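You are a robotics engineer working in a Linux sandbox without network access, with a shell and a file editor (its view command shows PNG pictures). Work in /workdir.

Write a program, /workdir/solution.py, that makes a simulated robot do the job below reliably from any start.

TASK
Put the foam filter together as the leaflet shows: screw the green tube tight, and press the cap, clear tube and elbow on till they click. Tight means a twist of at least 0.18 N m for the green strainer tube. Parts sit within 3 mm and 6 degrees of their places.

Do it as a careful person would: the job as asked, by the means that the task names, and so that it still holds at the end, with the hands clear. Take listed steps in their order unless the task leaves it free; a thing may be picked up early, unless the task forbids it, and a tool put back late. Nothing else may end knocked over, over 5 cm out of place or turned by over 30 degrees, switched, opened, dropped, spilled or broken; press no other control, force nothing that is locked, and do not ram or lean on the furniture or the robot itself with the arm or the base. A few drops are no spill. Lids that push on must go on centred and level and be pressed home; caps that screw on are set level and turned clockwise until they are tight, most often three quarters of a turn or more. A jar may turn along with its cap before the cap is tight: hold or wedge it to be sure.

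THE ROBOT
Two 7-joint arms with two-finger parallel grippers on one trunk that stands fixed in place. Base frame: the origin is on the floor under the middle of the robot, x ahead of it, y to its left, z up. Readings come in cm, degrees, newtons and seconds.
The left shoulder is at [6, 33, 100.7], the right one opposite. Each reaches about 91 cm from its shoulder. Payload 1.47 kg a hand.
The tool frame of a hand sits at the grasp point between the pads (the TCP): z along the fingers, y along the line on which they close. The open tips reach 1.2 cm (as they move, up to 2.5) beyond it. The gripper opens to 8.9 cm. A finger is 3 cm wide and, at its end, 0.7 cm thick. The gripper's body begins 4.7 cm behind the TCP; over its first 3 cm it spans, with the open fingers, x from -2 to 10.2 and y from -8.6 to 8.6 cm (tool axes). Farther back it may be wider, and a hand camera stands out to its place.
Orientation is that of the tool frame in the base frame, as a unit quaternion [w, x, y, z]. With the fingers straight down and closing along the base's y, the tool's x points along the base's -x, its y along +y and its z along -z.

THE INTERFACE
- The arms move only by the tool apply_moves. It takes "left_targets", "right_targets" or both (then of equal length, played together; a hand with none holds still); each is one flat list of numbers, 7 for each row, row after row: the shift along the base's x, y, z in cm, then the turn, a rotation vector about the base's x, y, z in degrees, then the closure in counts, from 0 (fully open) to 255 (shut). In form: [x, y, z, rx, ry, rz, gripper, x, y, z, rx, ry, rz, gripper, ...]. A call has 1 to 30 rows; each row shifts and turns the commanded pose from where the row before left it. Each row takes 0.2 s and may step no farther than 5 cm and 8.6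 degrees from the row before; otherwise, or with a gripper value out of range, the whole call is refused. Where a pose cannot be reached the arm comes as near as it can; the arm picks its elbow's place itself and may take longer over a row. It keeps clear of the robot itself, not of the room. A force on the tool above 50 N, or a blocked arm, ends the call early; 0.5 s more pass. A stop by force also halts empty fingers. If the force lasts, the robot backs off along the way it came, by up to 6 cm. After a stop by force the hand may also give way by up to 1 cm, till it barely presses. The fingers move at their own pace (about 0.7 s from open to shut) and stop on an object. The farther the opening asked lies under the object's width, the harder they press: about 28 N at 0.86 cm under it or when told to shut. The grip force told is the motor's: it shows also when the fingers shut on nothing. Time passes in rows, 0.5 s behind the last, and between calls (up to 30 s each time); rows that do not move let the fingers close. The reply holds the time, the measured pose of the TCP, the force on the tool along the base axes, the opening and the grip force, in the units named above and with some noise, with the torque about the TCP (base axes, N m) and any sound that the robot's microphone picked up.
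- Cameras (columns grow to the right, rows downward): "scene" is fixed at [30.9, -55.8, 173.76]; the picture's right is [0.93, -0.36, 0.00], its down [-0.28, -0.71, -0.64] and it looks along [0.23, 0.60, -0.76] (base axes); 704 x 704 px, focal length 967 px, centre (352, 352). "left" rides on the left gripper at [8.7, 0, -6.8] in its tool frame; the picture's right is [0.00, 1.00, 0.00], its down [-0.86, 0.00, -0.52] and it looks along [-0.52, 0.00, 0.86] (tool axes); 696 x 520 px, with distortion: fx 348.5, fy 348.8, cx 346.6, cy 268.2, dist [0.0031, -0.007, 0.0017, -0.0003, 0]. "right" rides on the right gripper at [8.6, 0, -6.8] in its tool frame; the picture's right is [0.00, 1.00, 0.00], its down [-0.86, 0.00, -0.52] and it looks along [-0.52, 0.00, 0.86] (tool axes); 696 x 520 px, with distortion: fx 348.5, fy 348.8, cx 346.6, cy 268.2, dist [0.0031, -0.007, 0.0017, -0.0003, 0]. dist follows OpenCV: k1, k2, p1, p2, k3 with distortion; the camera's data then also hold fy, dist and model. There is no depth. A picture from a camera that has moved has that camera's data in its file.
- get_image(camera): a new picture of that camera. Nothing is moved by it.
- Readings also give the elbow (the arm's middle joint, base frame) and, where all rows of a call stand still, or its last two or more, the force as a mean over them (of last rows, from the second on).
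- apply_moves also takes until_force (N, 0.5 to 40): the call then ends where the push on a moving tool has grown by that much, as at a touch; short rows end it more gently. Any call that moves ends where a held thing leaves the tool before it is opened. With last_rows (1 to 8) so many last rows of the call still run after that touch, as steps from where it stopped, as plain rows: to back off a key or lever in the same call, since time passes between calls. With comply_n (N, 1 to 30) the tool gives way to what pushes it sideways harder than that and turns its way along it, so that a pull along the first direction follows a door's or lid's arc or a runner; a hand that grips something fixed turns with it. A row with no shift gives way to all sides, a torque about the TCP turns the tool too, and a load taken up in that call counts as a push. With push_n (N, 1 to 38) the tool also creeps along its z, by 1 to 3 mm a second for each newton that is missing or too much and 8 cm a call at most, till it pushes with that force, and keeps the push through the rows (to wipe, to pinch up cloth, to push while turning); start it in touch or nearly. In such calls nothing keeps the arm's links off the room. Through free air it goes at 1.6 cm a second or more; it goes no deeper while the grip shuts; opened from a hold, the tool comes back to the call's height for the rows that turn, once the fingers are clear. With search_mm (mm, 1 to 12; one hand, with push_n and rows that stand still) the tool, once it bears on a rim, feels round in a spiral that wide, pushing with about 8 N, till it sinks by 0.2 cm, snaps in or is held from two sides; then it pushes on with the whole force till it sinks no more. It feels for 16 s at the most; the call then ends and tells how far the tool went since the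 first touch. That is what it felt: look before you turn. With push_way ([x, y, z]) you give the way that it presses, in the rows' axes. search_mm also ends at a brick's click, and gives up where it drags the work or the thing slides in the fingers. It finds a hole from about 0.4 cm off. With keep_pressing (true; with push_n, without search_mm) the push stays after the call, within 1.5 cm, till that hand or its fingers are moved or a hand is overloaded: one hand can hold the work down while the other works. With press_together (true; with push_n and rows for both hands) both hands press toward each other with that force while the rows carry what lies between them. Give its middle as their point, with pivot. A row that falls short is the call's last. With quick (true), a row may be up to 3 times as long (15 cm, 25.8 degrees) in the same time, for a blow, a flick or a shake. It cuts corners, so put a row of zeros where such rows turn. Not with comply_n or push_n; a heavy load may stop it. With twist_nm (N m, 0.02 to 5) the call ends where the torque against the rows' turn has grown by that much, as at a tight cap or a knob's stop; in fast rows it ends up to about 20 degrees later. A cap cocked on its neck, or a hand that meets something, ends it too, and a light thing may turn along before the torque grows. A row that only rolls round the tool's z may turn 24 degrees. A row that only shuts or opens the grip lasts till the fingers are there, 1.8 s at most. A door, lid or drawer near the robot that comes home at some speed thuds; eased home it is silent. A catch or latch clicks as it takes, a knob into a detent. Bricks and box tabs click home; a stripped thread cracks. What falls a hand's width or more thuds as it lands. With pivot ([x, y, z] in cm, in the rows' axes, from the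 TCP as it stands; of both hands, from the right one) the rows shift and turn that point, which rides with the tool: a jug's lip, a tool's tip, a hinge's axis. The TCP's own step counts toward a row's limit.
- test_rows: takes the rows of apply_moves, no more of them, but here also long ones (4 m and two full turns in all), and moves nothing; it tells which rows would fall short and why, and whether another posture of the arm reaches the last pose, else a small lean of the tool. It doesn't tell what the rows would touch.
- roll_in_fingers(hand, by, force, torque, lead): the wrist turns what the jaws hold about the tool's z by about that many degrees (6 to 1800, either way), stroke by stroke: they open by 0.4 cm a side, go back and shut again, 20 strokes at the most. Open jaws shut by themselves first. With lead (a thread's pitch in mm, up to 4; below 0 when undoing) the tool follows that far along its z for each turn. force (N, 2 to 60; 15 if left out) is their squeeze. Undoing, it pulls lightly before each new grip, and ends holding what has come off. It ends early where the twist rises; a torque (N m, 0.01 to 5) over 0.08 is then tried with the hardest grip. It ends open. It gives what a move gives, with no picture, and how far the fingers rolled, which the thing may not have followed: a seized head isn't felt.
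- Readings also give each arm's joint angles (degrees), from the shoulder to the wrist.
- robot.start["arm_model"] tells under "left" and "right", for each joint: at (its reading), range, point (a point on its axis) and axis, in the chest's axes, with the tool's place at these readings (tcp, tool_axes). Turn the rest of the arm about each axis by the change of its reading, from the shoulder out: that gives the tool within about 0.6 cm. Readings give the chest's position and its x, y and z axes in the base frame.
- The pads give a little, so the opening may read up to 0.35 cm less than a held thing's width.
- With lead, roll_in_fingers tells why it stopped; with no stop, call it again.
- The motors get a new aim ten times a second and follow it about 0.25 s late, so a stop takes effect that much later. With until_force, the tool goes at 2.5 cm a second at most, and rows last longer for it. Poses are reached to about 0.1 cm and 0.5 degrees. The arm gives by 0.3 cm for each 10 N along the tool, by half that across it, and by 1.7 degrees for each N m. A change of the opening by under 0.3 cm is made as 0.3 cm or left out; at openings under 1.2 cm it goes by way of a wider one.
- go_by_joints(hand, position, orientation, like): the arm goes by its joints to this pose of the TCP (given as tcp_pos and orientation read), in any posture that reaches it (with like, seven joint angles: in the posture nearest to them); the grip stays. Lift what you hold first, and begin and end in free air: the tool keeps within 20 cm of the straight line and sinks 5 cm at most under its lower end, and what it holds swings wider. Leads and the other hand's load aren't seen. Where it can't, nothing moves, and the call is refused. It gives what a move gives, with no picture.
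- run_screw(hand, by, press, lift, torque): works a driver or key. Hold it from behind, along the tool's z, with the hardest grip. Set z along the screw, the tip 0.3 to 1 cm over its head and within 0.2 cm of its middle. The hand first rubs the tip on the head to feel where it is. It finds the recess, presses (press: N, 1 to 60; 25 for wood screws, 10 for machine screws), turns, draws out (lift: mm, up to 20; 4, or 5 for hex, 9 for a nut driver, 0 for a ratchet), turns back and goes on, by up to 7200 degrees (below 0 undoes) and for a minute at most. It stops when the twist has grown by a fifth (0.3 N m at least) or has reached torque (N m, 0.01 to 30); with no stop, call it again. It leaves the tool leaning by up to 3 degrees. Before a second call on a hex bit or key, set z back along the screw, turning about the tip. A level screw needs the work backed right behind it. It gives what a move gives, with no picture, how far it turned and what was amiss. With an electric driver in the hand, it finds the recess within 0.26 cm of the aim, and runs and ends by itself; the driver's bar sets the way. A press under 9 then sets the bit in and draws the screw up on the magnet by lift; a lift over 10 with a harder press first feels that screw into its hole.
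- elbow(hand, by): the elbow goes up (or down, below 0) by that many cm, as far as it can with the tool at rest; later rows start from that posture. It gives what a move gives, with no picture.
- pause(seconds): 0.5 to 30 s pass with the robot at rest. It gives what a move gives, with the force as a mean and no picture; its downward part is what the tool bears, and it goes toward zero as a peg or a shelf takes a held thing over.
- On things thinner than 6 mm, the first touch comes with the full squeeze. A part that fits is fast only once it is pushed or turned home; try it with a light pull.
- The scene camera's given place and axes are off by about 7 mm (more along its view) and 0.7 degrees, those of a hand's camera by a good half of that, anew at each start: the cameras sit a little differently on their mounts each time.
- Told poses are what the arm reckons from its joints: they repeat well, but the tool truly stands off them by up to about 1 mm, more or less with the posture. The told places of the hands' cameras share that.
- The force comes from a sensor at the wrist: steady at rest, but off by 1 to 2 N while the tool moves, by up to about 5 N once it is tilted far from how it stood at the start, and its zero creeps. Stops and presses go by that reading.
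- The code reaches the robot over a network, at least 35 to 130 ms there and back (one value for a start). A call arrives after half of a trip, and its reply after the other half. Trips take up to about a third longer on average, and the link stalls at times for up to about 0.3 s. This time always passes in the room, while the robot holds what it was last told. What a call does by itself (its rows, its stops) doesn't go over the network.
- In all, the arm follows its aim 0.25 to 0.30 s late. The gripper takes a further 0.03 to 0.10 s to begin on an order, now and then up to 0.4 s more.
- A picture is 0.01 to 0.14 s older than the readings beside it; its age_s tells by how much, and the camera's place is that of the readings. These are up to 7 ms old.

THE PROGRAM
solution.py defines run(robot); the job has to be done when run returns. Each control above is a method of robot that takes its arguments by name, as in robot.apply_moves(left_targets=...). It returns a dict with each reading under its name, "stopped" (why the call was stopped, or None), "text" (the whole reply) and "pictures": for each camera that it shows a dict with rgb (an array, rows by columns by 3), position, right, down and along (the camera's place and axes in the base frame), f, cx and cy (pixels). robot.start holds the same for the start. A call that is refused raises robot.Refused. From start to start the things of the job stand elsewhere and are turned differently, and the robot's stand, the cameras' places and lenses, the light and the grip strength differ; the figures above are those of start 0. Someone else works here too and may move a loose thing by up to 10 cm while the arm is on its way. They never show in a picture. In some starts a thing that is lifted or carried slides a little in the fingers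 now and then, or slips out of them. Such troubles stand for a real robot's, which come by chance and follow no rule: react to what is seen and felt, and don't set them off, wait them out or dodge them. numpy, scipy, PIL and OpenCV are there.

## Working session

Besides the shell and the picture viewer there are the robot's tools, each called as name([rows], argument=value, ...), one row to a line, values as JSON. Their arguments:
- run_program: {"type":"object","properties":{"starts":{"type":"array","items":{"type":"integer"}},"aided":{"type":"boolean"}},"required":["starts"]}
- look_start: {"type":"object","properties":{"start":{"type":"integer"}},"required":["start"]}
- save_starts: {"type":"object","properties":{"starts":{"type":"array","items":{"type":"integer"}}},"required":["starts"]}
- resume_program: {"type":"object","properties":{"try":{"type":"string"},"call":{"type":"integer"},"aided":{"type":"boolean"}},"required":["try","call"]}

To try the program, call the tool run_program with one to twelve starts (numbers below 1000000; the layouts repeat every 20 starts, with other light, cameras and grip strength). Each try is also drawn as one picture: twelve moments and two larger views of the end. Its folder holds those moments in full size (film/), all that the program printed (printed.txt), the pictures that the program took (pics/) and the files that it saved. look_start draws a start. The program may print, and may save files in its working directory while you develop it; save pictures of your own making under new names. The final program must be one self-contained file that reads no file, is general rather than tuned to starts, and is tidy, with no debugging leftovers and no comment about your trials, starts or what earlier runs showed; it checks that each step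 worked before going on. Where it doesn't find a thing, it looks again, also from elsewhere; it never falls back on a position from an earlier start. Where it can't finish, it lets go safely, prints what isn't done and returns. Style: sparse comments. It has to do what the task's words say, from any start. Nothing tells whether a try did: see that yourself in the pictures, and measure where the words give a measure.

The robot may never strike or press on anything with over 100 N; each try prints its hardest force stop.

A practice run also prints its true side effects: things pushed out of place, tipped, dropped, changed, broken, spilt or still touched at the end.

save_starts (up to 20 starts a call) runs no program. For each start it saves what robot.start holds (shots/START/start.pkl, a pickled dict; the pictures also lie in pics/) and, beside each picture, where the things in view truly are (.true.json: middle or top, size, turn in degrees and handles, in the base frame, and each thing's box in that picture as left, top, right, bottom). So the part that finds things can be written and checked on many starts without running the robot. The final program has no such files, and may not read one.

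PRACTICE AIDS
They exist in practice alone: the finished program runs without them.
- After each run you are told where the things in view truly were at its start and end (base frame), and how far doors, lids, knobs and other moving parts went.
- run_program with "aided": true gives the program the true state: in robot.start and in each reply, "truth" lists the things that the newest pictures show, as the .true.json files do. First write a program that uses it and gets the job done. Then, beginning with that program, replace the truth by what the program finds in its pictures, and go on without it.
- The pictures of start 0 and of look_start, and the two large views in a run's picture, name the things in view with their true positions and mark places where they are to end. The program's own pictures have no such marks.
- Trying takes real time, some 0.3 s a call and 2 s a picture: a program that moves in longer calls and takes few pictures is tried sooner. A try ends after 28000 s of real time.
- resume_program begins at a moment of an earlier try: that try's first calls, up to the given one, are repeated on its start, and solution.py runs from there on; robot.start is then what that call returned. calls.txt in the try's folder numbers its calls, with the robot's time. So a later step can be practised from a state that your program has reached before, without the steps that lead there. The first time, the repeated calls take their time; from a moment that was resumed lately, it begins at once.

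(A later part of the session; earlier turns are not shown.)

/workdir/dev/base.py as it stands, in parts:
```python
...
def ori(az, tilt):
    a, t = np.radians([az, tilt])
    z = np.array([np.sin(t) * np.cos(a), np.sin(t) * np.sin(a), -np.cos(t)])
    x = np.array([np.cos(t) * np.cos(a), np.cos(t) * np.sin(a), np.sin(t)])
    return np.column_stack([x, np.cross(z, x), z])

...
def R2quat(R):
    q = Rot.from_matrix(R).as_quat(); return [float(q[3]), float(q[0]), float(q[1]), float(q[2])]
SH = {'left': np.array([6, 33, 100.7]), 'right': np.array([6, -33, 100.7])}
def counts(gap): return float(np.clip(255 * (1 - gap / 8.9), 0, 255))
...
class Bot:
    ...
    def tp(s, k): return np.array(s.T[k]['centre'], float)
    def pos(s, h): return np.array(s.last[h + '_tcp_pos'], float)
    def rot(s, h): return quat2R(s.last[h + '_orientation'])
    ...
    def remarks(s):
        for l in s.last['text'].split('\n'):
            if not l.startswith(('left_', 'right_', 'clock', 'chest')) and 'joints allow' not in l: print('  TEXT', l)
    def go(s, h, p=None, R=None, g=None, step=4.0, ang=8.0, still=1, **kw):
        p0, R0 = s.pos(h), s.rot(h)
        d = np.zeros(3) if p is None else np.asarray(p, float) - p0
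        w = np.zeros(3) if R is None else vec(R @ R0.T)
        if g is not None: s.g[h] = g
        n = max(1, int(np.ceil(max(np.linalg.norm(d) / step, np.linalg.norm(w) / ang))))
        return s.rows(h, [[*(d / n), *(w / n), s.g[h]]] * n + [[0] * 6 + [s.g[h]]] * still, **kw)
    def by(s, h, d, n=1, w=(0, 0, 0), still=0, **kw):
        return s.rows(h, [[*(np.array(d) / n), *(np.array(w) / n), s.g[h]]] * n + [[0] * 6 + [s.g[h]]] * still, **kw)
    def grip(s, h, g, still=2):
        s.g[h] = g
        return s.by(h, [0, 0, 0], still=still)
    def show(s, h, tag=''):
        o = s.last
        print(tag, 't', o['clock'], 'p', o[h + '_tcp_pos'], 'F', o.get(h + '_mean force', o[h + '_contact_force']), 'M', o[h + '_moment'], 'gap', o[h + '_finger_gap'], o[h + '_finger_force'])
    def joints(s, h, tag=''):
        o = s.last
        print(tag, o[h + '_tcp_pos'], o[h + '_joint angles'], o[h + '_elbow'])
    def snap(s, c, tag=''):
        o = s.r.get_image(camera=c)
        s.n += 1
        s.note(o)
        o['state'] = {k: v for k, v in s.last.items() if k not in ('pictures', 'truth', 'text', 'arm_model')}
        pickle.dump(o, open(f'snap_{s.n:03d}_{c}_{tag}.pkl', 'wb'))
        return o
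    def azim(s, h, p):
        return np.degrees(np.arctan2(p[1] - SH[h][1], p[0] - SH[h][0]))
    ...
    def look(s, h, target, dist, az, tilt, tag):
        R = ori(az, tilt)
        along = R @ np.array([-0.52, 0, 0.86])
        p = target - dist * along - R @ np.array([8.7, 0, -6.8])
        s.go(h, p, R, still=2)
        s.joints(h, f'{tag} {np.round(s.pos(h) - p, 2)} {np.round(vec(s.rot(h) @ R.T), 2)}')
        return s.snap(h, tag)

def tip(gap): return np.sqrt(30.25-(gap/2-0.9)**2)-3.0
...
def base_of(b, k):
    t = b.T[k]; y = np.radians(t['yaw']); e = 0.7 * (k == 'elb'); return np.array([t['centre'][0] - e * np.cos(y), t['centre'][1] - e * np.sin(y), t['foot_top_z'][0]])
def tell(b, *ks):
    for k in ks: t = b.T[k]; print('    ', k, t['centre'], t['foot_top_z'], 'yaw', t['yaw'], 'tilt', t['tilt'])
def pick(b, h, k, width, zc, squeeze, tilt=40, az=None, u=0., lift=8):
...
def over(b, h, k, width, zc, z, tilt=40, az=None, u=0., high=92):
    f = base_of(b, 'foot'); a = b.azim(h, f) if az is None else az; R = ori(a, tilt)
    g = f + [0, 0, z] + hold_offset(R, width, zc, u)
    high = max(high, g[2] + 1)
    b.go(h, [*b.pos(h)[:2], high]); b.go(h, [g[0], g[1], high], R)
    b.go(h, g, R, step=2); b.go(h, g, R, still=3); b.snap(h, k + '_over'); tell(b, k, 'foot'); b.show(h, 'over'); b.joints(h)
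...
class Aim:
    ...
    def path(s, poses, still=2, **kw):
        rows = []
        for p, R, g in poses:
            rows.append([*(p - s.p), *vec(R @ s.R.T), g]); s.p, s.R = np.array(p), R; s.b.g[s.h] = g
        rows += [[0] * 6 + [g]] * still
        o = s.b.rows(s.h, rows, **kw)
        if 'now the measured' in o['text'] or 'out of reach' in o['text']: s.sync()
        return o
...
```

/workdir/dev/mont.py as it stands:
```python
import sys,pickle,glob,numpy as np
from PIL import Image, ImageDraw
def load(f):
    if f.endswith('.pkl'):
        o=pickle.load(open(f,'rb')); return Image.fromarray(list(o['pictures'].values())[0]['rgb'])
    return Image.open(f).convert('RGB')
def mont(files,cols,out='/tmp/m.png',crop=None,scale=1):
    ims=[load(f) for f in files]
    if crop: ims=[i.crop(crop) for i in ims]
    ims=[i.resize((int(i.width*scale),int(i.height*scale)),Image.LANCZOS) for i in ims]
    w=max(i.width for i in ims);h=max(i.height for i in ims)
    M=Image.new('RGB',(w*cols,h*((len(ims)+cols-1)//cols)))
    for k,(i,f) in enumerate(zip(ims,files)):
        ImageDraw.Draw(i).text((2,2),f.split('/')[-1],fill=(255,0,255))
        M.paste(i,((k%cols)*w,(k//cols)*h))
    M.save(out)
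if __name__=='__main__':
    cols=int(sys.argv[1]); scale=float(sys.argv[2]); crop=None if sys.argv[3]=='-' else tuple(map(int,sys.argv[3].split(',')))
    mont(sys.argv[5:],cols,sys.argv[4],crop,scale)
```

resume_program(try="006_start13", call=114, aided=true)

```text
start 13: the program ran to its end; ended at 481 s after 208 calls; force stops 0; side effects: none; picture: runs/008_start13/film.png
truly, at the start (base frame, cm): weighted filter foot middle [64.7, -1.7, 77.9], turned -117.0 degrees; ceramic bead cartridge middle [65.9, 28.4, 76.7], turned -84.0 degrees; coarse black foam ring middle [56.6, 17.0, 76.5], turned -84.0 degrees; medium blue foam ring middle [55.5, 27.4, 76.3], turned -84.0 degrees; fine yellow foam ring middle [66.9, 18.1, 76.2], turned -84.0 degrees; blue air stone middle [56.2, -25.2, 76.9], turned -87.0 degrees; green strainer tube middle [61.4, -19.5, 79.1], turned -87.0 degrees; black filter cap middle [49.9, -20.0, 76.6], turned -87.0 degrees; clear lift tube middle [61.9, -30.9, 78.4], turned -87.0 degrees; black outlet elbow middle [51.2, -31.4, 77.2], turned 3.0 degrees; foam tray middle [61.2, 22.7, 75.6], turned -84.0 degrees; fittings tray middle [55.7, -25.2, 75.7], turned -87.0 degrees
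truly, at the end (base frame, cm): weighted filter foot middle [64.4, -1.3, 77.9], turned -152.0 degrees; ceramic bead cartridge middle [64.4, -1.4, 78.3], turned -144.0 degrees; coarse black foam ring middle [64.4, -1.4, 81.5], turned -97.0 degrees; medium blue foam ring middle [64.3, -1.3, 83.5], turned -103.0 degrees; fine yellow foam ring middle [64.3, -1.3, 85.2], turned -103.0 degrees; black filter cap middle [64.4, -1.3, 87.4], turned -73.0 degrees; clear lift tube middle [64.3, -1.4, 90.6], turned -60.0 degrees; black outlet elbow middle [65.7, -0.6, 94.4], turned 33.0 degrees; foam tray middle [61.2, 22.7, 75.6], turned -84.0 degrees; fittings tray middle [55.6, -25.1, 75.7], turned -88.0 degrees; on/off key middle [75.3, -38.7, 77.7], slid to -0.0 (shut 0.0, open 0.2); twisted tape scrap middle [71.5, 46.8, 75.3], turned -112.0 degrees; tare key middle [74.4, -41.5, 77.7], slid to -0.0 (shut 0.0, open 0.2); tape strip middle [82.8, 38.3, 80.1], turned -79.0 degrees; foam filter leaflet middle [86.0, 10.5, 88.3], turned -90.0 degrees; digital scale middle [82.1, -38.5, 76.9], turned -109.0 degrees
truly, parts that move: tape roll turns from 0 (shut) to 360 (open) degrees: 0 at the start, 0 to 0 on the way, 0 at the end; on/off key slides from 0 (shut) to 2 (open) mm: -0 at the start, -0 to -0 on the way, -0 at the end; tare key slides from 0 (shut) to 2 (open) mm: -0 at the start, -0 to -0 on the way, -0 at the end; right near flap turns from 90 (shut) to 0 (open) degrees: 0.1 at the start, 0.1 to 0.1 on the way, 0.1 at the end
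 -1.25, 9.5] M [-0.13, 0.05, 0.01] gap 2.37 27.2
press [63.94 -1.6  95.68] t 458.7 p [64.1, -1.49, 96.67] F [0.2, -0.14, 11.21] M [-0.09, 0.01, 0.06] gap 2.37 27.5
press [63.91 -1.62 95.38] t 460.1 p [64.07, -1.5, 96.64] F [1.21, -0.07, 13.68] M [-0.08, -0.07, 0.05] gap 2.37 27.9
press [63.92 -1.64 95.08] t 461.6 p [64.07, -1.56, 96.05] F [1.11, -0.31, 12.17] M [-0.05, -0.04, 0.05] gap 2.32 26.0
press [63.94 -1.66 94.78] t 462.9 p [64.07, -1.54, 96.04] F [0.32, -1.21, 13.56] M [-0.13, 0.01, 0.04] gap 2.32 27.1
press [63.92 -1.71 94.48] t 464.4 p [64.09, -1.54, 96.01] F [-0.28, -0.84, 16.27] M [-0.11, -0.03, 0.06] gap 2.37 27.4
press [63.89 -1.73 94.18] t 465.8 p [64.11, -1.54, 96.0] F [-1.78, -1.32, 19.51] M [-0.12, -0.06, 0.05] gap 2.37 27.3
press [63.81 -1.79 93.88] t 467.2 p [64.1, -1.55, 95.99] F [-0.86, -0.86, 21.91] M [-0.13, -0.11, 0.03] gap 2.37 27.4
press [63.78 -1.8  93.58] t 468.6 p [64.09, -1.56, 95.97] F [-0.65, -0.16, 24.51] M [-0.05, -0.22, 0.04] gap 2.37 27.4
press [63.75 -1.82 93.28] t 470.0 p [64.08, -1.57, 95.45] F [-0.05, 0.11, 23.98] M [-0.05, -0.13, 0.03] gap 2.32 27.5
press [63.73 -1.83 92.98] t 471.4 p [64.1, -1.55, 95.23] F [0.21, 0.2, 23.53] M [-0.06, -0.17, 0.04] gap 2.32 26.5
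press [63.7  -1.84 92.68] t 472.8 p [64.06, -1.54, 94.88] F [1.28, 0.16, 23.54] M [-0.1, -0.18, 0.05] gap 2.37 26.9
press [63.72 -1.85 92.38] t 474.2 p [63.88, -1.68, 93.69] F [-0.83, -0.12, 14.49] M [-0.01, -0.07, 0.03] gap 2.32 26.1
 [63.88, -1.68, 93.69] [38.8, 19.6, -9.0, 116.5, 17.2, 3.3, -13.8] [17.99, -24.39, 126.61]
: [[1.0, 0.0, 0.0003], [0.0, 1.0, 0.0], [-0.0003, 0.0, 1.0]] ['stopped', 'text', 'clock', 'chest position', 'chest axes', 'truth', 'pictures']
eased t 475.5 p [63.84, -1.66, 93.71] F [2.09, -0.09, 1.78] M [-0.03, -0.05, 0.01] gap 2.32 26.3
     elb [65.7, -0.6, 94.4] [91.8, 97.0] yaw 33.0 tilt 33
     foot [64.4, -1.3, 77.9] [75.0, 80.8] yaw -152.0 tilt 0
     foot [64.4, -1.3, 77.9] [75.0, 80.8] yaw -152.0 tilt 0
     cart [64.4, -1.4, 78.3] [77.0, 79.6] yaw -144.0 tilt 0
     blk [64.4, -1.4, 81.5] [80.4, 82.6] yaw -97.0 tilt 0
     blu [64.3, -1.3, 83.5] [82.6, 84.4] yaw -103.0 tilt 0
     yel [64.3, -1.3, 85.2] [84.4, 86.0] yaw -103.0 tilt 0
     stone [64.3, -1.3, 84.7] [83.2, 86.2] yaw -75.0 tilt 0
     green [64.4, -1.3, 83.3] [79.6, 87.0] yaw -112.0 tilt 0
     cap [64.4, -1.3, 87.4] [86.1, 88.6] yaw -73.0 tilt 2
     clear [64.3, -1.4, 90.6] [87.5, 93.6] yaw -60.0 tilt 2
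     elb [65.7, -0.6, 94.4] [91.8, 97.0] yaw 33.0 tilt 33
```

```bash
cd /workdir; head -c -2600 runs/008*/printed.txt | cut -c1-200 | grep -v '^at \|^lifted\|^ \[\|foot' ; tail -1 runs/008*/calls.txt
```

```text
grip t 227.9 p [56.42, 17.06, 78.29] F [-0.01, 0.41, 0.15] M [-0.04, 0.01, -0.04] gap 5.31 0.7
     blk [56.6, 17.1, 84.5] [83.4, 85.6] yaw -84.0 tilt 0
     blk [64.6, -1.3, 88.5] [87.4, 89.7] yaw -97.0 tilt 0
over t 235.6 p [64.39, -1.25, 90.37] F [0.44, 0.28, -0.16] M [-0.04, 0.06, -0.05] gap 5.31 0.6
in t 237.6 p [64.41, -1.33, 89.2] F [0.69, -0.16, -0.17] M [-0.05, 0.02, -0.05] gap 5.6 7.1
down t 240.8 p [64.43, -1.32, 83.98] F [0.3, 0.39, 0.72] M [-0.02, 0.04, -0.04] gap 5.6 7.8
sink t 242.2 p [64.4, -1.33, 83.66] F [0.23, 0.41, -0.1] M [-0.03, 0.05, -0.04] gap 5.6 8.0
sink t 243.7 p [64.4, -1.3, 83.37] F [0.51, 0.18, 0.19] M [-0.03, 0.06, -0.04] gap 5.6 7.8
sink t 245.1 p [64.44, -1.3, 83.28] F [0.05, 0.17, 3.16] M [-0.05, 0.06, -0.05] gap 5.6 7.7
     blk [64.6, -1.3, 81.5] [80.4, 82.6] yaw -97.0 tilt 0
grip t 257.4 p [55.26, 27.47, 78.32] F [0.14, 0.47, 0.37] M [-0.05, 0.05, -0.05] gap 5.15 1.3
     blu [55.6, 27.5, 84.3] [83.4, 85.2] yaw -83.0 tilt 0
     blu [64.6, -1.3, 88.2] [87.3, 89.2] yaw -108.0 tilt 0
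over t 266.3 p [64.33, -1.17, 90.32] F [0.17, 0.32, -0.05] M [-0.03, 0.02, -0.02] gap 5.15 1.1
  STOP stopped in row 4 (left hand): the held thing left the tool; the commanded pose is now the measured one
  TEXT stopped in row 4 (left hand): the held thing left the tool; the commanded pose is now the measured one
in t 267.6 p [64.32, -1.25, 89.16] F [-0.7, 0.2, 0.2] M [-0.04, 0.05, -0.03] gap 5.15 1.2
  STOP stopped in row 4 (left hand): the force on the tool changed by as much as was asked; the commanded pose now lies on the row's line, as far along as the tool got
  TEXT stopped in row 4 (left hand): the force on the tool changed by as much as was asked; the commanded pose now lies on the row's line, as far along as the tool got
down t 268.9 p [64.32, -1.2, 88.73] F [0.0, 0.7, -0.1] M [-0.09, 0.01, -0.06] gap 5.44 9.2
sink t 270.9 p [64.29, -1.23, 88.39] F [-0.39, 1.04, 1.48] M [-0.05, 0.02, -0.05] gap 5.44 10.9
sink t 272.3 p [64.28, -1.19, 88.18] F [-0.36, 0.67, 0.64] M [-0.06, 0.01, -0.05] gap 5.44 11.2
sink t 273.7 p [64.27, -1.23, 87.83] F [0.01, 0.68, 0.03] M [-0.05, 0.0, -0.04] gap 5.44 11.1
sink t 275.1 p [64.26, -1.23, 87.52] F [-0.05, 0.52, -0.22] M [-0.07, -0.01, -0.04] gap 5.44 11.1
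sink t 276.5 p [64.27, -1.23, 87.22] F [0.34, 0.53, -0.06] M [-0.05, 0.01, -0.04] gap 5.44 10.6
     blu [64.5, -1.3, 83.5] [82.6, 84.4] yaw -106.0 tilt 0
grip t 288.2 p [66.65, 18.15, 78.33] F [0.38, 0.53, 0.64] M [-0.05, 0.02, -0.06] gap 4.93 3.1
     yel [67.0, 18.0, 84.1] [83.3, 84.9] yaw -85.0 tilt 0
     yel [64.6, -1.3, 88.2] [87.4, 89.0] yaw -102.0 tilt 0
over t 295.8 p [64.24, -1.14, 90.34] F [0.19, 0.39, -0.05] M [-0.04, 0.03, -0.04] gap 4.93 2.6
in t 298.2 p [64.28, -1.16, 89.11] F [0.26, 0.14, 0.31] M [-0.08, 0.01, -0.06] gap 5.47 19.1
down t 301.1 p [64.27, -1.18, 87.92] F [0.05, 0.3, -0.11] M [-0.02, 0.0, -0.02] gap 5.47 19.1
sink t 302.5 p [64.24, -1.16, 87.61] F [-0.06, 0.4, -0.2] M [-0.03, 0.02, -0.04] gap 5.47 19.5
sink t 303.9 p [64.23, -1.15, 87.32] F [0.0, 0.49, -0.13] M [-0.06, 0.01, -0.04] gap 5.47 19.4
sink t 305.3 p [64.26, -1.19, 87.01] F [0.09, 0.29, 0.04] M [-0.04, 0.02, -0.02] gap 5.47 18.7
sink t 306.7 p [64.3, -1.22, 87.02] F [-0.67, 0.4, 3.72] M [-0.04, 0.01, -0.01] gap 5.41 17.4
     yel [64.5, -1.3, 85.2] [84.4, 86.0] yaw -107.0 tilt 0
grip t 320.1 p [55.72, -25.26, 79.77] F [0.16, 0.19, 0.1] M [-0.02, 0.04, 0.01] gap 1.44 17.8
     stone [56.1, -25.2, 84.9] [83.4, 86.4] yaw -88.0 tilt 0
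     stone [64.5, -1.4, 89.0] [87.4, 90.5] yaw -68.0 tilt 0
over t 328.2 p [64.17, -1.61, 91.82] F [0.19, 0.29, -0.06] M [-0.04, 0.03, 0.0] gap 1.44 18.1
sink t 329.7 p [64.17, -1.59, 91.32] F [0.11, 0.31, 0.13] M [-0.06, 0.04, 0.01] gap 1.44 18.0
sink t 331.1 p [64.18, -1.58, 90.82] F [0.19, 0.09, 0.08] M [-0.03, 0.03, 0.02] gap 1.44 17.6
sink t 332.6 p [64.19, -1.6, 90.3] F [0.14, 0.48, -0.16] M [-0.06, 0.02, 0.0] gap 1.44 17.4
     stone [64.5, -1.2, 84.7] [83.2, 86.2] yaw -79.0 tilt 0
grip t 346.4 p [49.54, -20.13, 78.48] F [0.04, 0.22, 0.14] M [-0.04, 0.03, 0.0] gap 4.51 27.9
     cap [50.0, -20.0, 84.6] [83.4, 85.8] yaw -87.0 tilt 0
     cap [64.6, -1.2, 88.5] [87.3, 89.8] yaw -75.0 tilt 1
over t 354.1 p [64.25, -1.43, 90.43] F [0.18, 0.38, 0.07] M [-0.07, 0.04, 0.0] gap 4.51 27.5
press [64.25 -1.43 90.13] t 355.6 p [64.25, -1.45, 90.14] F [0.29, 0.35, -0.02] M [-0.05, 0.06, 0.02] gap 4.51 27.6
press [64.25 -1.43 89.83] t 357.1 p [64.23, -1.48, 89.95] F [-0.31, -0.15, 2.57] M [-0.1, 0.06, 0.01] gap 4.51 27.6
press [64.22 -1.44 89.53] t 359.2 p [64.23, -1.47, 89.6] F [-0.71, -0.66, 2.37] M [-0.09, 0.03, -0.01] gap 4.51 27.3
press [64.2  -1.46 89.23] t 361.4 p [64.23, -1.44, 89.33] F [-0.11, -0.27, 0.27] M [-0.05, 0.03, 0.01] gap 4.51 27.7
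press [64.2  -1.46 88.93] t 362.8 p [64.23, -1.45, 89.3] F [-2.01, -1.32, 5.04] M [-0.05, 0.0, 0.01] gap 4.51 26.7
press [64.1  -1.52 88.63] t 364.2 p [64.22, -1.45, 89.29] F [-0.75, -0.72, 7.9] M [-0.04, -0.04, 0.03] gap 4.51 27.4
press [64.08 -1.53 88.33] t 365.6 p [64.22, -1.45, 89.28] F [-2.22, -1.73, 11.51] M [-0.07, 0.0, 0.03] gap 4.51 27.7
press [63.98 -1.6  88.03] t 367.1 p [64.19, -1.46, 89.28] F [0.27, -0.11, 13.72] M [-0.1, -0.01, 0.0] gap 4.51 27.5
press [63.95 -1.62 87.73] t 368.5 p [64.21, -1.46, 89.27] F [-1.08, -0.88, 17.06] M [-0.09, -0.06, -0.01] gap 4.51 27.0
press [63.89 -1.66 87.43] t 369.9 p [64.21, -1.46, 89.26] F [-2.26, -1.67, 19.58] M [-0.02, -0.07, 0.02] gap 4.51 27.6
press [63.79 -1.73 87.13] t 371.3 p [64.19, -1.46, 89.23] F [-1.17, -1.52, 22.19] M [0.01, -0.03, 0.01] gap 4.51 27.1
press [63.72 -1.8  86.83] t 372.7 p [64.19, -1.47, 89.22] F [-1.49, -1.41, 24.86] M [0.0, -0.04, 0.0] gap 4.51 27.6
  TEXT heard: snap
press [63.65 -1.86 86.53] t 374.1 p [64.15, -1.51, 89.02] F [-1.78, -0.57, 26.62] M [0.05, -0.02, -0.03] gap 4.51 27.6
press [63.56 -1.89 86.23] t 375.5 p [64.14, -1.51, 88.99] F [-1.3, -0.64, 28.9] M [0.02, -0.06, -0.02] gap 4.51 27.0
press [63.49 -1.93 85.93] t 377.0 p [64.13, -1.52, 88.97] F [-1.74, -1.02, 31.79] M [0.0, -0.08, 0.0] gap 4.51 27.2
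press [63.41 -1.98 85.63] t 378.4 p [64.12, -1.5, 88.7] F [0.35, 0.22, 31.87] M [0.11, -0.18, 0.03] gap 4.51 27.0
: [[1.0, 0.0, 0.0007], [0.0, 1.0, 0.0], [-0.0007, 0.0, 1.0]] ['stopped', 'text', 'clock', 'chest position', 'chest axes', 'truth', 'pictures']
  TEXT heard: pop
eased t 379.6 p [64.1, -1.53, 88.74] F [1.24, 0.72, 1.35] M [-0.06, 0.0, 0.01] gap 4.51 27.3
     cap [64.5, -1.3, 87.4] [86.2, 88.6] yaw -74.0 tilt 0
grip t 393.3 p [61.4, -30.9, 80.14] F [0.04, 0.26, 0.09] M [-0.03, 0.03, -0.01] gap 1.79 23.9
     clear [61.9, -30.9, 86.4] [83.4, 89.4] yaw -87.0 tilt 0
     clear [64.7, -1.3, 92.0] [89.0, 95.0] yaw -61.0 tilt 0
over t 403.1 p [64.19, -1.58, 93.73] F [-0.11, 0.23, 0.06] M [-0.02, 0.0, 0.01] gap 1.79 23.7
press [64.19 -1.58 93.43] t 404.9 p [64.18, -1.6, 93.4] F [-0.02, -0.07, 0.19] M [-0.01, -0.01, 0.02] gap 1.79 23.9
press [64.19 -1.58 93.13] t 406.3 p [64.17, -1.58, 93.25] F [-0.82, 0.01, 2.9] M [0.0, 0.08, 0.04] gap 1.79 23.3
press [64.16 -1.59 92.83] t 407.7 p [64.12, -1.65, 92.76] F [-0.17, 0.63, 0.35] M [-0.04, 0.01, 0.01] gap 1.79 23.7
press [64.16 -1.59 92.53] t 409.1 p [64.09, -1.61, 92.49] F [-0.86, 0.83, 1.12] M [0.01, 0.05, 0.01] gap 1.79 23.2
press [64.16 -1.59 92.23] t 410.5 p [64.12, -1.58, 92.48] F [-2.86, 0.41, 4.32] M [0.03, 0.1, 0.03] gap 1.79 23.0
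press [64.04 -1.6  91.93] t 411.9 p [64.1, -1.59, 92.47] F [-2.43, 0.3, 7.26] M [0.02, 0.08, 0.02] gap 1.79 23.0
press [63.93 -1.6  91.63] t 413.3 p [64.08, -1.58, 92.46] F [-2.27, -0.26, 10.12] M [0.0, 0.09, 0.04] gap 1.79 23.6
press [63.83 -1.62 91.33] t 414.7 p [64.03, -1.64, 92.44] F [-1.45, 0.02, 12.52] M [0.0, 0.02, 0.02] gap 1.79 23.8
press [63.76 -1.64 91.03] t 416.1 p [64.03, -1.63, 92.43] F [-2.59, -0.52, 15.57] M [-0.02, 0.04, 0.01] gap 1.79 23.8
press [63.65 -1.67 90.73] t 417.5 p [64.0, -1.64, 92.42] F [-1.83, -0.32, 18.2] M [0.0, -0.01, 0.0] gap 1.79 24.1
press [63.56 -1.69 90.43] t 419.0 p [63.94, -1.61, 92.42] F [-1.7, -1.04, 21.12] M [0.0, -0.06, 0.01] gap 1.79 23.7
  TEXT heard: snap
press [63.48 -1.74 90.13] t 420.4 p [63.91, -1.63, 92.31] F [-1.25, -0.48, 22.45] M [0.01, 0.05, 0.04] gap 1.79 24.7
  TEXT heard: snap
press [63.41 -1.77 89.83] t 421.8 p [63.9, -1.63, 92.28] F [-1.71, -0.93, 25.63] M [0.02, -0.01, 0.04] gap 1.79 23.9
press [63.32 -1.82 89.53] t 423.2 p [63.89, -1.63, 92.26] F [-0.64, -0.6, 28.3] M [0.0, 0.0, 0.04] gap 1.79 23.7
press [63.3  -1.83 89.23] t 424.6 p [63.89, -1.65, 92.22] F [-2.38, -1.51, 31.25] M [0.01, 0.01, 0.05] gap 1.79 23.2
press [63.19 -1.9  88.93] t 426.0 p [63.88, -1.65, 92.18] F [-1.37, -1.07, 33.78] M [0.03, -0.09, 0.0] gap 1.79 23.7
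: [[1.0, 0.0, 0.0008], [0.0, 1.0, 0.0], [-0.0008, 0.0, 1.0]] ['stopped', 'text', 'clock', 'chest position', 'chest axes', 'truth', 'pictures']
eased t 427.2 p [63.91, -1.66, 92.22] F [1.87, 1.62, 2.08] M [0.09, -0.2, 0.03] gap 1.79 23.6
     clear [64.4, -1.4, 90.6] [87.5, 93.6] yaw -61.0 tilt 2
grip t 441.3 p [49.93, -31.38, 78.62] F [0.08, -0.12, 0.06] M [0.04, 0.0, 0.06] gap 2.37 27.2
     elb [51.1, -31.3, 85.3] [83.4, 87.1] yaw 4.0 tilt 1
     elb [65.1, -0.9, 95.8] [93.9, 97.7] yaw 29.0 tilt 0
over t 451.5 p [64.06, -1.52, 97.18] F [0.12, 0.09, 0.26] M [-0.04, 0.02, 0.01] gap 2.37 27.1
press [64.06 -1.52 96.88] t 453.1 p [64.06, -1.54, 96.9] F [-0.06, -0.05, 0.35] M [-0.03, -0.02, 0.0] gap 2.37 27.0
press [64.06 -1.52 96.58] t 454.5 p [64.06, -1.54, 96.8] F [-0.05, -0.1, 2.73] M [-0.05, 0.03, 0.03] gap 2.37 27.7
press [64.03 -1.53 96.28] t 455.9 p [64.06, -1.53, 96.8] F [-0.23, -0.74, 6.41] M 
322 481.1 s get_image
```

```bash
cd /workdir; grep -n "get_image" runs/008*/calls.txt | tail -18 | cut -d: -f2 | tr '\n' ';'; python3 dev/mont.py 4 0.8 130,100,560,520 /tmp/m.png runs/008*/snap*{blk_over,blu_held,yel_held,stone_over,cap_over,clear_held,clear_over,elb_held,elb_over}* $(ls runs/008*/snap*done* | tail -3); ls runs/008*/film
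```

```text
211 335.5 s get_image;213 337.8 s get_image;217 342.0 s get_image;222 348.5 s get_image;227 354.2 s get_image;247 382.5 s get_image;249 385.0 s get_image;253 389.0 s get_image;258 395.4 s get_image;263 403.4 s get_image;283 430.2 s get_image;285 432.9 s get_image;289 437.1 s get_image;294 443.5 s get_image;299 451.6 s get_image;319 478.4 s get_image;321 480.9 s get_image;322 481.1 s get_image;00_209s.png
01_233s.png
02_247s.png
03_275s.png
04_290s.png
05_323s.png
06_342s.png
07_381s.png
08_403s.png
09_448s.png
10_473s.png
11_481s.png
```

View /tmp/m.png

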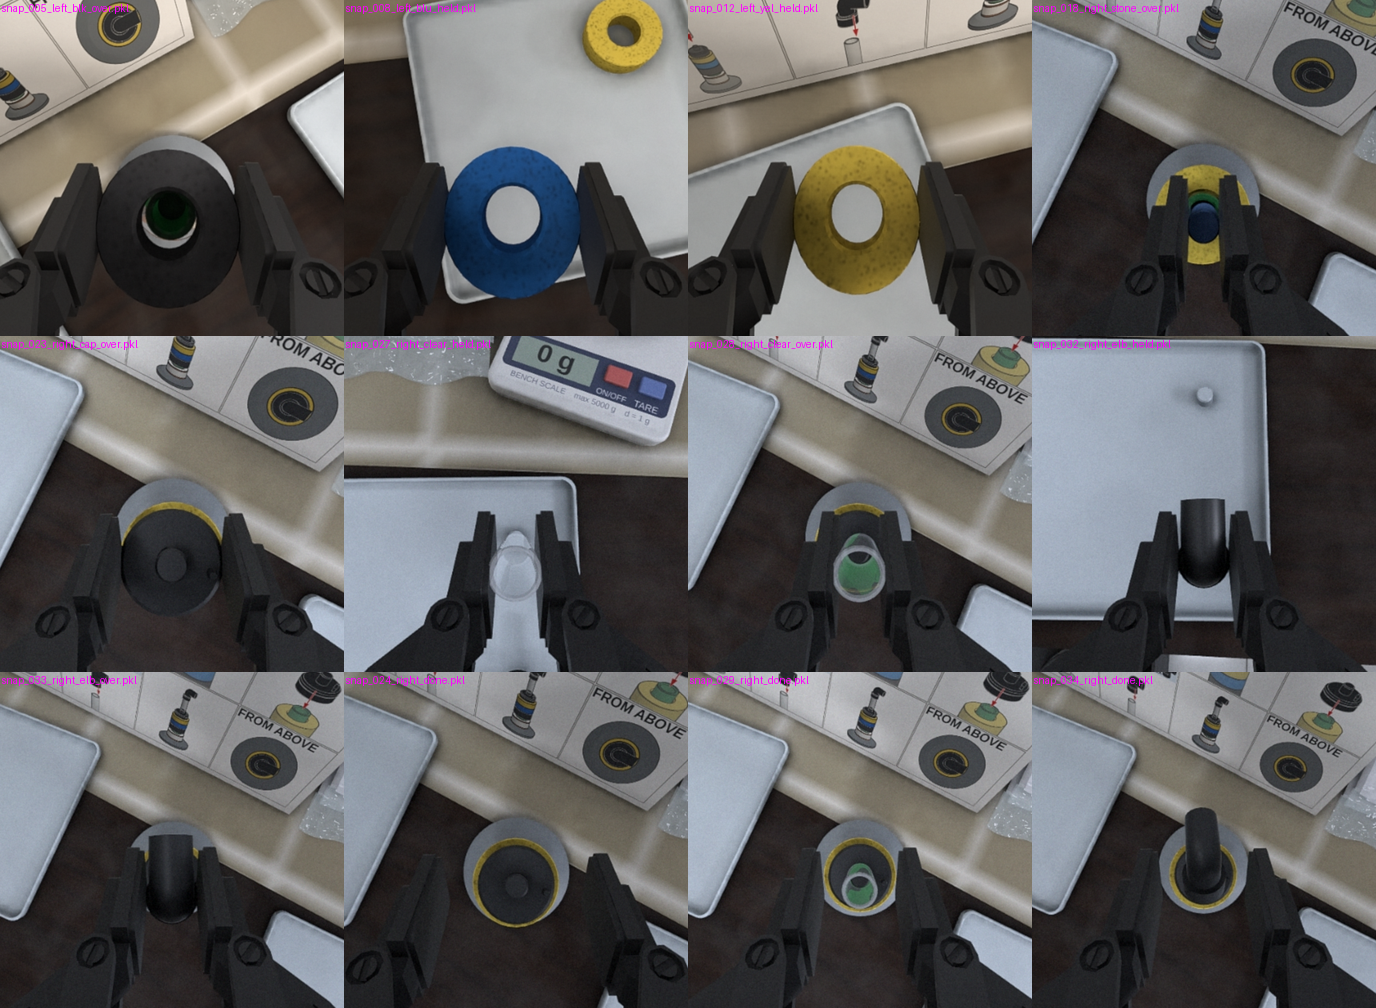

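View /workdir/runs/008_start13/film.png

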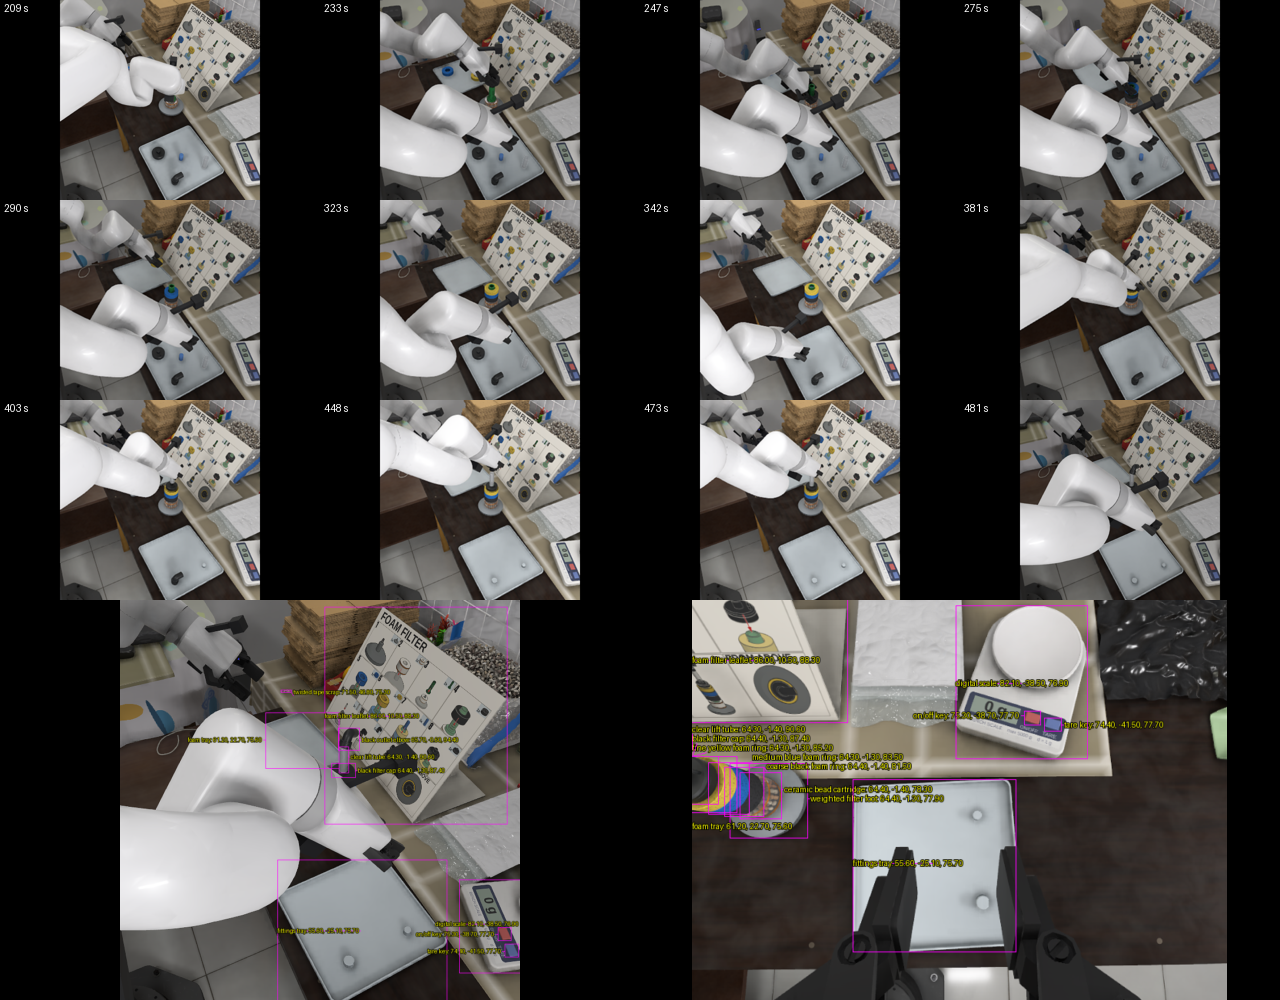

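```bash
cd /workdir; cat >> dev/base.py <<'EOF'

def press(b, h, k, top=38, extra=0):
    A = Aim(b, h); R = A.R; p0 = A.p.copy()
    fw = b.pos(h) - SH[h]; slope = -fw[2] / np.hypot(*fw[:2]) + 0.05; fw[2] = 0; fw /= np.linalg.norm(fw)
    b.by(h, [0, 0, 0], still=3); F0 = np.array(b.last[h + '_mean force']) * [1, 1, 0] * 0
    heard = None
    for i in range(16):
        F = np.array(b.last[h + '_mean force']) - F0
        dz = 0.3 if F[2] < 2 else 0.6
        d = np.array([0, 0, -dz]) + np.array([F[0], F[1], 0]) * (abs(F[:2]).max() > 1) / 30 - slope * dz * fw * (F[2] > 2)
        o = A.path([(A.p + d, R, b.g[h])], still=3); b.show(h, f'press {A.p.round(2)}')
        if 'snap' in o['text'] and heard is None: heard = i
        if (heard is not None and i >= heard + extra) or o[h + '_mean force'][2] > top: break
    b.joints(h); b.snap(h, 'pressed'); tell(b, k)
    p1 = A.p.copy(); p2 = b.pos(h) + [0, 0, 0.2]
    A.path([(p1 + (p2 - p1) * t, R, b.g[h]) for t in (.25, .5, .75, 1)], still=2); b.show(h, 'eased')
def corner_to(b, h, gap, xy, z, R):
    return np.array([*xy[:2], z]) - R @ np.array([-1.5, 0, tip(gap)])
EOF
cat dev/base.py > solution.py; cat >> solution.py <<'EOF'

def run(robot):
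    b = Bot(robot)
    h = 'right'
    b.last = robot.pause(seconds=0.5); b.g[h] = counts(3.7); b.g['left'] = counts(7)
    b.snap(h)
    def land(k, n):
        b.by(h, [0, 0, -n], 8, still=3, until_force=6); b.show(h, 'landed')
        b.grip(h, counts(b.last[h + '_finger_gap'] + 1.2)); b.show(h, 'open'); b.by(h, [0, 0, 3], 2, still=1); b.snap(h, 'loose'); tell(b, k)
    land('cap', 2)
    R = b.rot(h); t = b.T['cap']
    b.go(h, corner_to(b, h, 0.3, t['centre'], t['foot_top_z'][1] + 1.5, R), g=counts(0.3), still=4)
    b.go(h, corner_to(b, h, 0.3, t['centre'], t['foot_top_z'][1] + 0.3, R), still=2); b.show(h, 'above')
    press(b, h, 'cap', extra=1)
    b.by(h, [0, 0, 4], 2, still=1); b.snap(h, 'done'); tell(b, 'cap', 'foot')
    zc = b.T['cap']['foot_top_z'][1] - 75
    b.go(h, [55, -28, 97], ori(0, 40)); b.snap(h)
    pick(b, h, 'clear', 1.8, 2.5, 0.9)
    over(b, h, 'clear', 1.8, 2.5, zc + 0.4)
    land('clear', 2)
    R = b.rot(h); t = b.T['clear']
    b.go(h, corner_to(b, h, 0.8, t['centre'], t['foot_top_z'][1] + 1.5, R), still=1)
    b.grip(h, counts(0.8), 3)
    b.go(h, corner_to(b, h, 0.8, t['centre'], t['foot_top_z'][1] + 0.3, R), still=2); b.show(h, 'above')
    press(b, h, 'clear')
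    b.by(h, [0, 0, 4], 2, still=1); b.snap(h, 'done'); tell(b, 'cap', 'clear', 'foot')
    zc = b.T['clear']['foot_top_z'][1] - 75
    b.go(h, [55, -28, 102], ori(0, 40)); b.snap(h)
    pick(b, h, 'elb', 2.4, 0.3, 0.9, az=3)
    over(b, h, 'elb', 2.4, 0.3, zc + 0.4)
    land('elb', 2)
    R = b.rot(h); t = b.T['elb']; e = base_of(b, 'clear')
    b.go(h, corner_to(b, h, 2, e, t['foot_top_z'][0] + 1.55, R), still=2)
    b.grip(h, counts(1.8), 3); b.show(h, 'pipe')
    press(b, h, 'elb')
    b.grip(h, counts(3.5), 2)
    b.by(h, [0, 0, 5], 2, still=1); b.snap(h, 'done'); tell(b, 'cap', 'clear', 'elb', 'foot')
    b.go(h, [55, -28, 102], ori(0, 40)); b.snap('left'); b.snap('scene')
EOF
```

```text
(no output)
```

resume_program(try="008_start13", call=227, aided=true)

```text
start 13: the program ran to its end; ended at 462 s after 89 calls; force stops 0; side effects: none; picture: runs/009_start13/film.png
truly, at the start (base frame, cm): weighted filter foot middle [64.7, -1.7, 77.9], turned -117.0 degrees; ceramic bead cartridge middle [65.9, 28.4, 76.7], turned -84.0 degrees; coarse black foam ring middle [56.6, 17.0, 76.5], turned -84.0 degrees; medium blue foam ring middle [55.5, 27.4, 76.3], turned -84.0 degrees; fine yellow foam ring middle [66.9, 18.1, 76.2], turned -84.0 degrees; blue air stone middle [56.2, -25.2, 76.9], turned -87.0 degrees; green strainer tube middle [61.4, -19.5, 79.1], turned -87.0 degrees; black filter cap middle [49.9, -20.0, 76.6], turned -87.0 degrees; clear lift tube middle [61.9, -30.9, 78.4], turned -87.0 degrees; black outlet elbow middle [51.2, -31.4, 77.2], turned 3.0 degrees; foam tray middle [61.2, 22.7, 75.6], turned -84.0 degrees; fittings tray middle [55.7, -25.2, 75.7], turned -87.0 degrees
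truly, at the end (base frame, cm): weighted filter foot middle [64.5, -1.0, 77.9], turned -151.0 degrees; ceramic bead cartridge middle [64.5, -1.1, 78.3], turned -144.0 degrees; coarse black foam ring middle [64.5, -1.0, 81.5], turned -99.0 degrees; medium blue foam ring middle [64.5, -1.0, 83.5], turned -105.0 degrees; fine yellow foam ring middle [64.5, -1.1, 85.2], turned -102.0 degrees; black filter cap middle [64.5, -1.0, 87.3], turned -74.0 degrees; clear lift tube middle [64.5, -1.0, 90.5], turned -72.0 degrees; black outlet elbow middle [65.2, -0.8, 94.3], turned 24.0 degrees; foam tray middle [61.2, 22.7, 75.6], turned -84.0 degrees; fittings tray middle [55.7, -25.2, 75.7], turned -87.0 degrees; on/off key middle [75.3, -38.7, 77.7], slid to -0.0 (shut 0.0, open 0.2); twisted tape scrap middle [71.5, 46.8, 75.3], turned -112.0 degrees; tare key middle [74.4, -41.5, 77.7], slid to -0.0 (shut 0.0, open 0.2); tape strip middle [82.8, 38.3, 80.1], turned -79.0 degrees; foam filter leaflet middle [86.0, 10.5, 88.3], turned -90.0 degrees; digital scale middle [82.1, -38.5, 76.9], turned -109.0 degrees
truly, parts that move: tape roll turns from 0 (shut) to 360 (open) degrees: 0 at the start, 0 to 0 on the way, 0 at the end; on/off key slides from 0 (shut) to 2 (open) mm: -0 at the start, -0 to -0 on the way, -0 at the end; tare key slides from 0 (shut) to 2 (open) mm: -0 at the start, -0 to -0 on the way, -0 at the end
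.5, -1.3, 90.5] [87.5, 93.5] yaw -73.0 tilt 0
     foot [64.5, -1.3, 77.9] [75.0, 80.8] yaw -152.0 tilt 0
at t 426.4 p [50.0, -31.51, 78.58] F [-0.1, 0.0, 0.1] M [-0.01, 0.01, 0.02] gap 4.4 0.1
grip t 428.2 p [50.0, -31.51, 78.58] F [-0.06, 0.14, 0.09] M [-0.02, -0.02, 0.01] gap 2.37 27.5
lifted t 430.2 p [50.03, -31.45, 86.59] F [-0.23, -0.03, -0.05] M [0.0, 0.03, 0.03] gap 2.37 26.9
     elb [51.2, -31.4, 85.2] [83.4, 87.1] yaw 3.0 tilt 0
     elb [65.2, -0.9, 95.8] [93.9, 97.7] yaw 28.0 tilt 0
     foot [64.5, -1.3, 77.9] [75.0, 80.8] yaw -152.0 tilt 0
over t 437.0 p [64.15, -1.47, 97.15] F [-0.12, -0.03, 0.15] M [-0.03, 0.0, 0.01] gap 2.37 27.7
 [64.15, -1.47, 97.15] [30.9, 16.4, -2.3, 113.9, 2.9, 9.6, -2.3] [17.5, -26.41, 127.31]
  STOP stopped in row 6 (right hand): the force on the tool changed by as much as was asked; the commanded pose now lies on the row's line, as far along as the tool got
  TEXT stopped in row 6 (right hand): the force on the tool changed by as much as was asked; the commanded pose now lies on the row's line, as far along as the tool got
landed t 438.8 p [64.19, -1.48, 96.6] F [-0.2, -0.4, -0.3] M [0.05, -0.02, 0.05] gap 2.37 27.5
open t 440.2 p [64.19, -1.48, 96.64] F [-0.12, -0.27, 0.08] M [0.04, 0.02, 0.06] gap 3.55 0.1
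     elb [65.4, -0.9, 94.6] [92.5, 96.7] yaw 25.0 tilt 8
pipe t 444.4 p [64.06, -1.56, 96.92] F [-0.09, -0.24, 0.4] M [-0.02, 0.05, 0.04] gap 2.24 18.9
press [64.06 -1.56 96.62] t 447.2 p [64.07, -1.57, 96.81] F [-0.63, -0.36, 1.99] M [0.0, -0.01, 0.03] gap 2.24 18.1
press [64.06 -1.56 96.32] t 448.6 p [64.03, -1.59, 96.54] F [-1.59, -0.97, 3.51] M [-0.04, 0.03, 0.03] gap 2.24 18.3
press [63.95 -1.62 95.72] t 450.1 p [64.03, -1.59, 96.52] F [-3.48, -1.91, 9.88] M [-0.09, 0.04, 0.02] gap 2.24 17.8
press [63.78 -1.72 95.12] t 451.5 p [63.98, -1.63, 96.49] F [-2.32, -0.87, 15.0] M [-0.06, 0.0, 0.0] gap 2.24 18.0
  TEXT heard: snap
press [63.64 -1.78 94.52] t 452.9 p [63.91, -1.63, 96.4] F [-2.54, -1.88, 19.92] M [-0.09, -0.05, 0.03] gap 2.24 18.5
 [63.91, -1.63, 96.4] [30.7, 16.6, -2.1, 116.2, 2.6, 5.6, -2.1] [17.61, -26.3, 127.29]
     elb [65.2, -1.0, 94.3] [92.4, 96.1] yaw 23.0 tilt 0
eased t 455.6 p [63.99, -1.54, 96.61] F [0.28, 0.07, 0.47] M [-0.01, 0.05, 0.04] gap 2.24 18.4
     cap [64.5, -1.0, 87.3] [86.1, 88.5] yaw -74.0 tilt 0
     clear [64.5, -1.0, 90.5] [87.5, 93.5] yaw -72.0 tilt 0
     elb [65.2, -0.8, 94.3] [92.4, 96.1] yaw 24.0 tilt 0
     foot [64.5, -1.0, 77.9] [75.0, 80.8] yaw -151.0 tilt 0
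```

```bash
cd /workdir; head -c -2600 runs/009*/printed.txt | cut -c1-200 | grep -v '^at \|^lifted\|^ \[\|foot\|TEXT stopped' ; tail -1 runs/009*/calls.txt
```

```text
  STOP stopped in row 5 (right hand): the force on the tool changed by as much as was asked; the commanded pose now lies on the row's line, as far along as the tool got
landed t 357.1 p [64.27, -1.47, 89.96] F [0.5, 0.5, 0.2] M [-0.07, 0.08, 0.01] gap 4.51 27.4
open t 358.5 p [64.28, -1.47, 89.97] F [0.34, 0.32, 0.19] M [-0.03, 0.06, 0.03] gap 5.73 0.0
     cap [64.6, -1.3, 87.4] [86.2, 88.6] yaw -74.0 tilt 0
above t 362.7 p [64.27, -1.55, 91.71] F [0.12, 0.17, -0.09] M [-0.03, 0.0, 0.0] gap 0.29 0.1
press [64.27 -1.55 91.41] t 366.0 p [64.24, -1.57, 91.53] F [0.1, 0.03, 2.32] M [-0.03, 0.05, 0.04] gap 0.0 22.4
press [64.17 -1.6  90.81] t 367.4 p [64.36, -1.73, 91.49] F [0.79, -1.56, 8.49] M [-0.04, -0.04, 0.01] gap 0.0 21.7
press [64.1  -1.71 90.21] t 368.9 p [64.35, -1.72, 91.47] F [-0.1, -2.5, 14.64] M [-0.07, -0.04, -0.02] gap 0.0 21.8
press [64.   -1.84 89.61] t 370.4 p [64.34, -1.74, 91.46] F [-0.32, -1.62, 20.55] M [-0.02, -0.03, 0.0] gap 0.0 22.6
  TEXT heard: snap
press [63.89 -1.95 89.01] t 371.8 p [64.3, -1.8, 91.36] F [-1.35, -2.25, 25.28] M [-0.03, -0.01, 0.01] gap 0.0 22.1
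press [63.75 -2.08 88.41] t 373.3 p [64.28, -1.82, 91.34] F [-2.11, -2.66, 31.97] M [-0.01, -0.02, 0.0] gap 0.0 22.1
     cap [64.5, -1.3, 87.3] [86.1, 88.5] yaw -74.0 tilt 0
  STOP stopped in row 6 (right hand): the held thing left the tool; the commanded pose is now the measured one
eased t 375.0 p [64.16, -1.82, 91.45] F [0.34, 0.21, 0.83] M [-0.07, 0.05, -0.01] gap 0.4 0.1
     cap [64.5, -1.3, 87.3] [86.1, 88.5] yaw -74.0 tilt 0
grip t 386.9 p [61.36, -30.98, 80.69] F [-0.01, -0.1, 0.12] M [0.0, 0.0, 0.03] gap 1.79 24.8
     clear [62.0, -30.9, 86.5] [83.5, 89.5] yaw -87.0 tilt 0
     clear [64.6, -1.3, 92.0] [89.0, 95.0] yaw -61.0 tilt 1
over t 395.4 p [64.17, -1.57, 94.28] F [-0.04, 0.14, 0.08] M [-0.04, -0.01, 0.0] gap 1.79 25.6
  STOP stopped in row 6 (right hand): the force on the tool changed by as much as was asked; the commanded pose now lies on the row's line, as far along as the tool got
landed t 397.4 p [64.13, -1.53, 93.59] F [0.0, -0.3, -0.2] M [-0.02, 0.07, 0.05] gap 1.79 25.3
open t 398.8 p [64.14, -1.51, 93.64] F [-0.01, 0.01, -0.05] M [-0.02, 0.0, 0.02] gap 3.01 0.1
     clear [64.5, -1.3, 90.6] [87.6, 93.6] yaw -71.0 tilt 0
above t 404.1 p [64.02, -1.53, 96.81] F [0.0, 0.08, 0.13] M [-0.01, 0.0, 0.01] gap 0.8 0.2
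press [64.02 -1.53 96.51] t 407.0 p [64.04, -1.5, 96.57] F [-0.31, -0.01, 1.74] M [0.01, 0.06, 0.05] gap 0.8 0.4
press [64.02 -1.53 96.21] t 408.4 p [64.06, -1.46, 96.54] F [-0.56, -0.04, 5.03] M [-0.01, 0.01, 0.01] gap 0.8 0.4
press [63.96 -1.56 95.61] t 409.8 p [64.07, -1.42, 96.5] F [-0.93, -0.23, 9.95] M [0.0, -0.02, 0.01] gap 0.8 0.5
press [63.91 -1.59 95.01] t 411.2 p [64.11, -1.38, 96.47] F [-1.0, -0.1, 14.97] M [0.01, 0.01, 0.01] gap 0.83 0.7
press [63.85 -1.62 94.41] t 412.6 p [64.19, -1.3, 96.43] F [-0.4, 0.59, 20.17] M [0.06, -0.05, 0.04] gap 0.83 0.7
  TEXT heard: snap
press [63.79 -1.65 93.81] t 414.0 p [63.98, -1.44, 96.36] F [-6.42, -3.07, 26.8] M [0.07, 0.12, 0.09] gap 0.83 0.8
     clear [64.6, -1.2, 90.5] [87.5, 93.5] yaw -72.0 tilt 1
eased t 416.0 p [64.0, -1.47, 96.48] F [0.27, 0.08, 0.89] M [-0.
316 461.7 s get_image
```

```bash
cd /workdir; cat dev/base.py > solution.py; cat >> solution.py <<'EOF'

def run(robot):
    b = Bot(robot)
    for h in ('left', 'right'):
        s = 1 if h == 'left' else -1
        R = ori(0, 27); p = np.array([56, 22 * s, 117.]) - R @ np.array([8.7, 0, -6.8])
        b.last = robot.go_by_joints(hand=h, position=list(p + [0, 8 * s, 0]), orientation=R2quat(R), like=[0, -10, 0, 110, 0, 60, 0])
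        b.remarks(); b.joints(h, 'ready'); print(b.last['clock'])
    for h, ks in (('left', ('cart', 'yel', 'blk', 'blu')), ('right', ('green', 'cap', 'elb', 'clear'))):
        s = 1 if h == 'left' else -1
        b.snap(h, 'survey')
        c = np.mean([b.tp(k) for k in ks if k in b.T], axis=0); a = b.azim(h, c)
        b.look(h, c, 27, a + 40 * s, 12, 'cal')
        b.look(h, c - [2, 0, 0], 25, a - 40 * s, 38, 'cal')
        c = b.tp('foot'); a = b.azim(h, c)
        b.look(h, c + [0, 0, 1], 24, a, 45, 'foot')
        b.go(h, [50, 33 * s, 100], ori(0, 30))
    if abs(b.tp('foot')[0] - 59.8) < .2:
        b.go('right', [55, -12, 100], ori(0, 40), g=counts(5.6), still=3)
        b.go('left', [52, 20, 97], ori(-90, 85), still=3); b.snap('left', 'hand')
        b.go('right', [55, -12, 100], ori(90, 40), still=3); b.snap('left', 'hand')
        b.go('right', [55, -12, 100], ori(45, 0), still=3); b.snap('left', 'hand')
EOF
```

```text
(no output)
```

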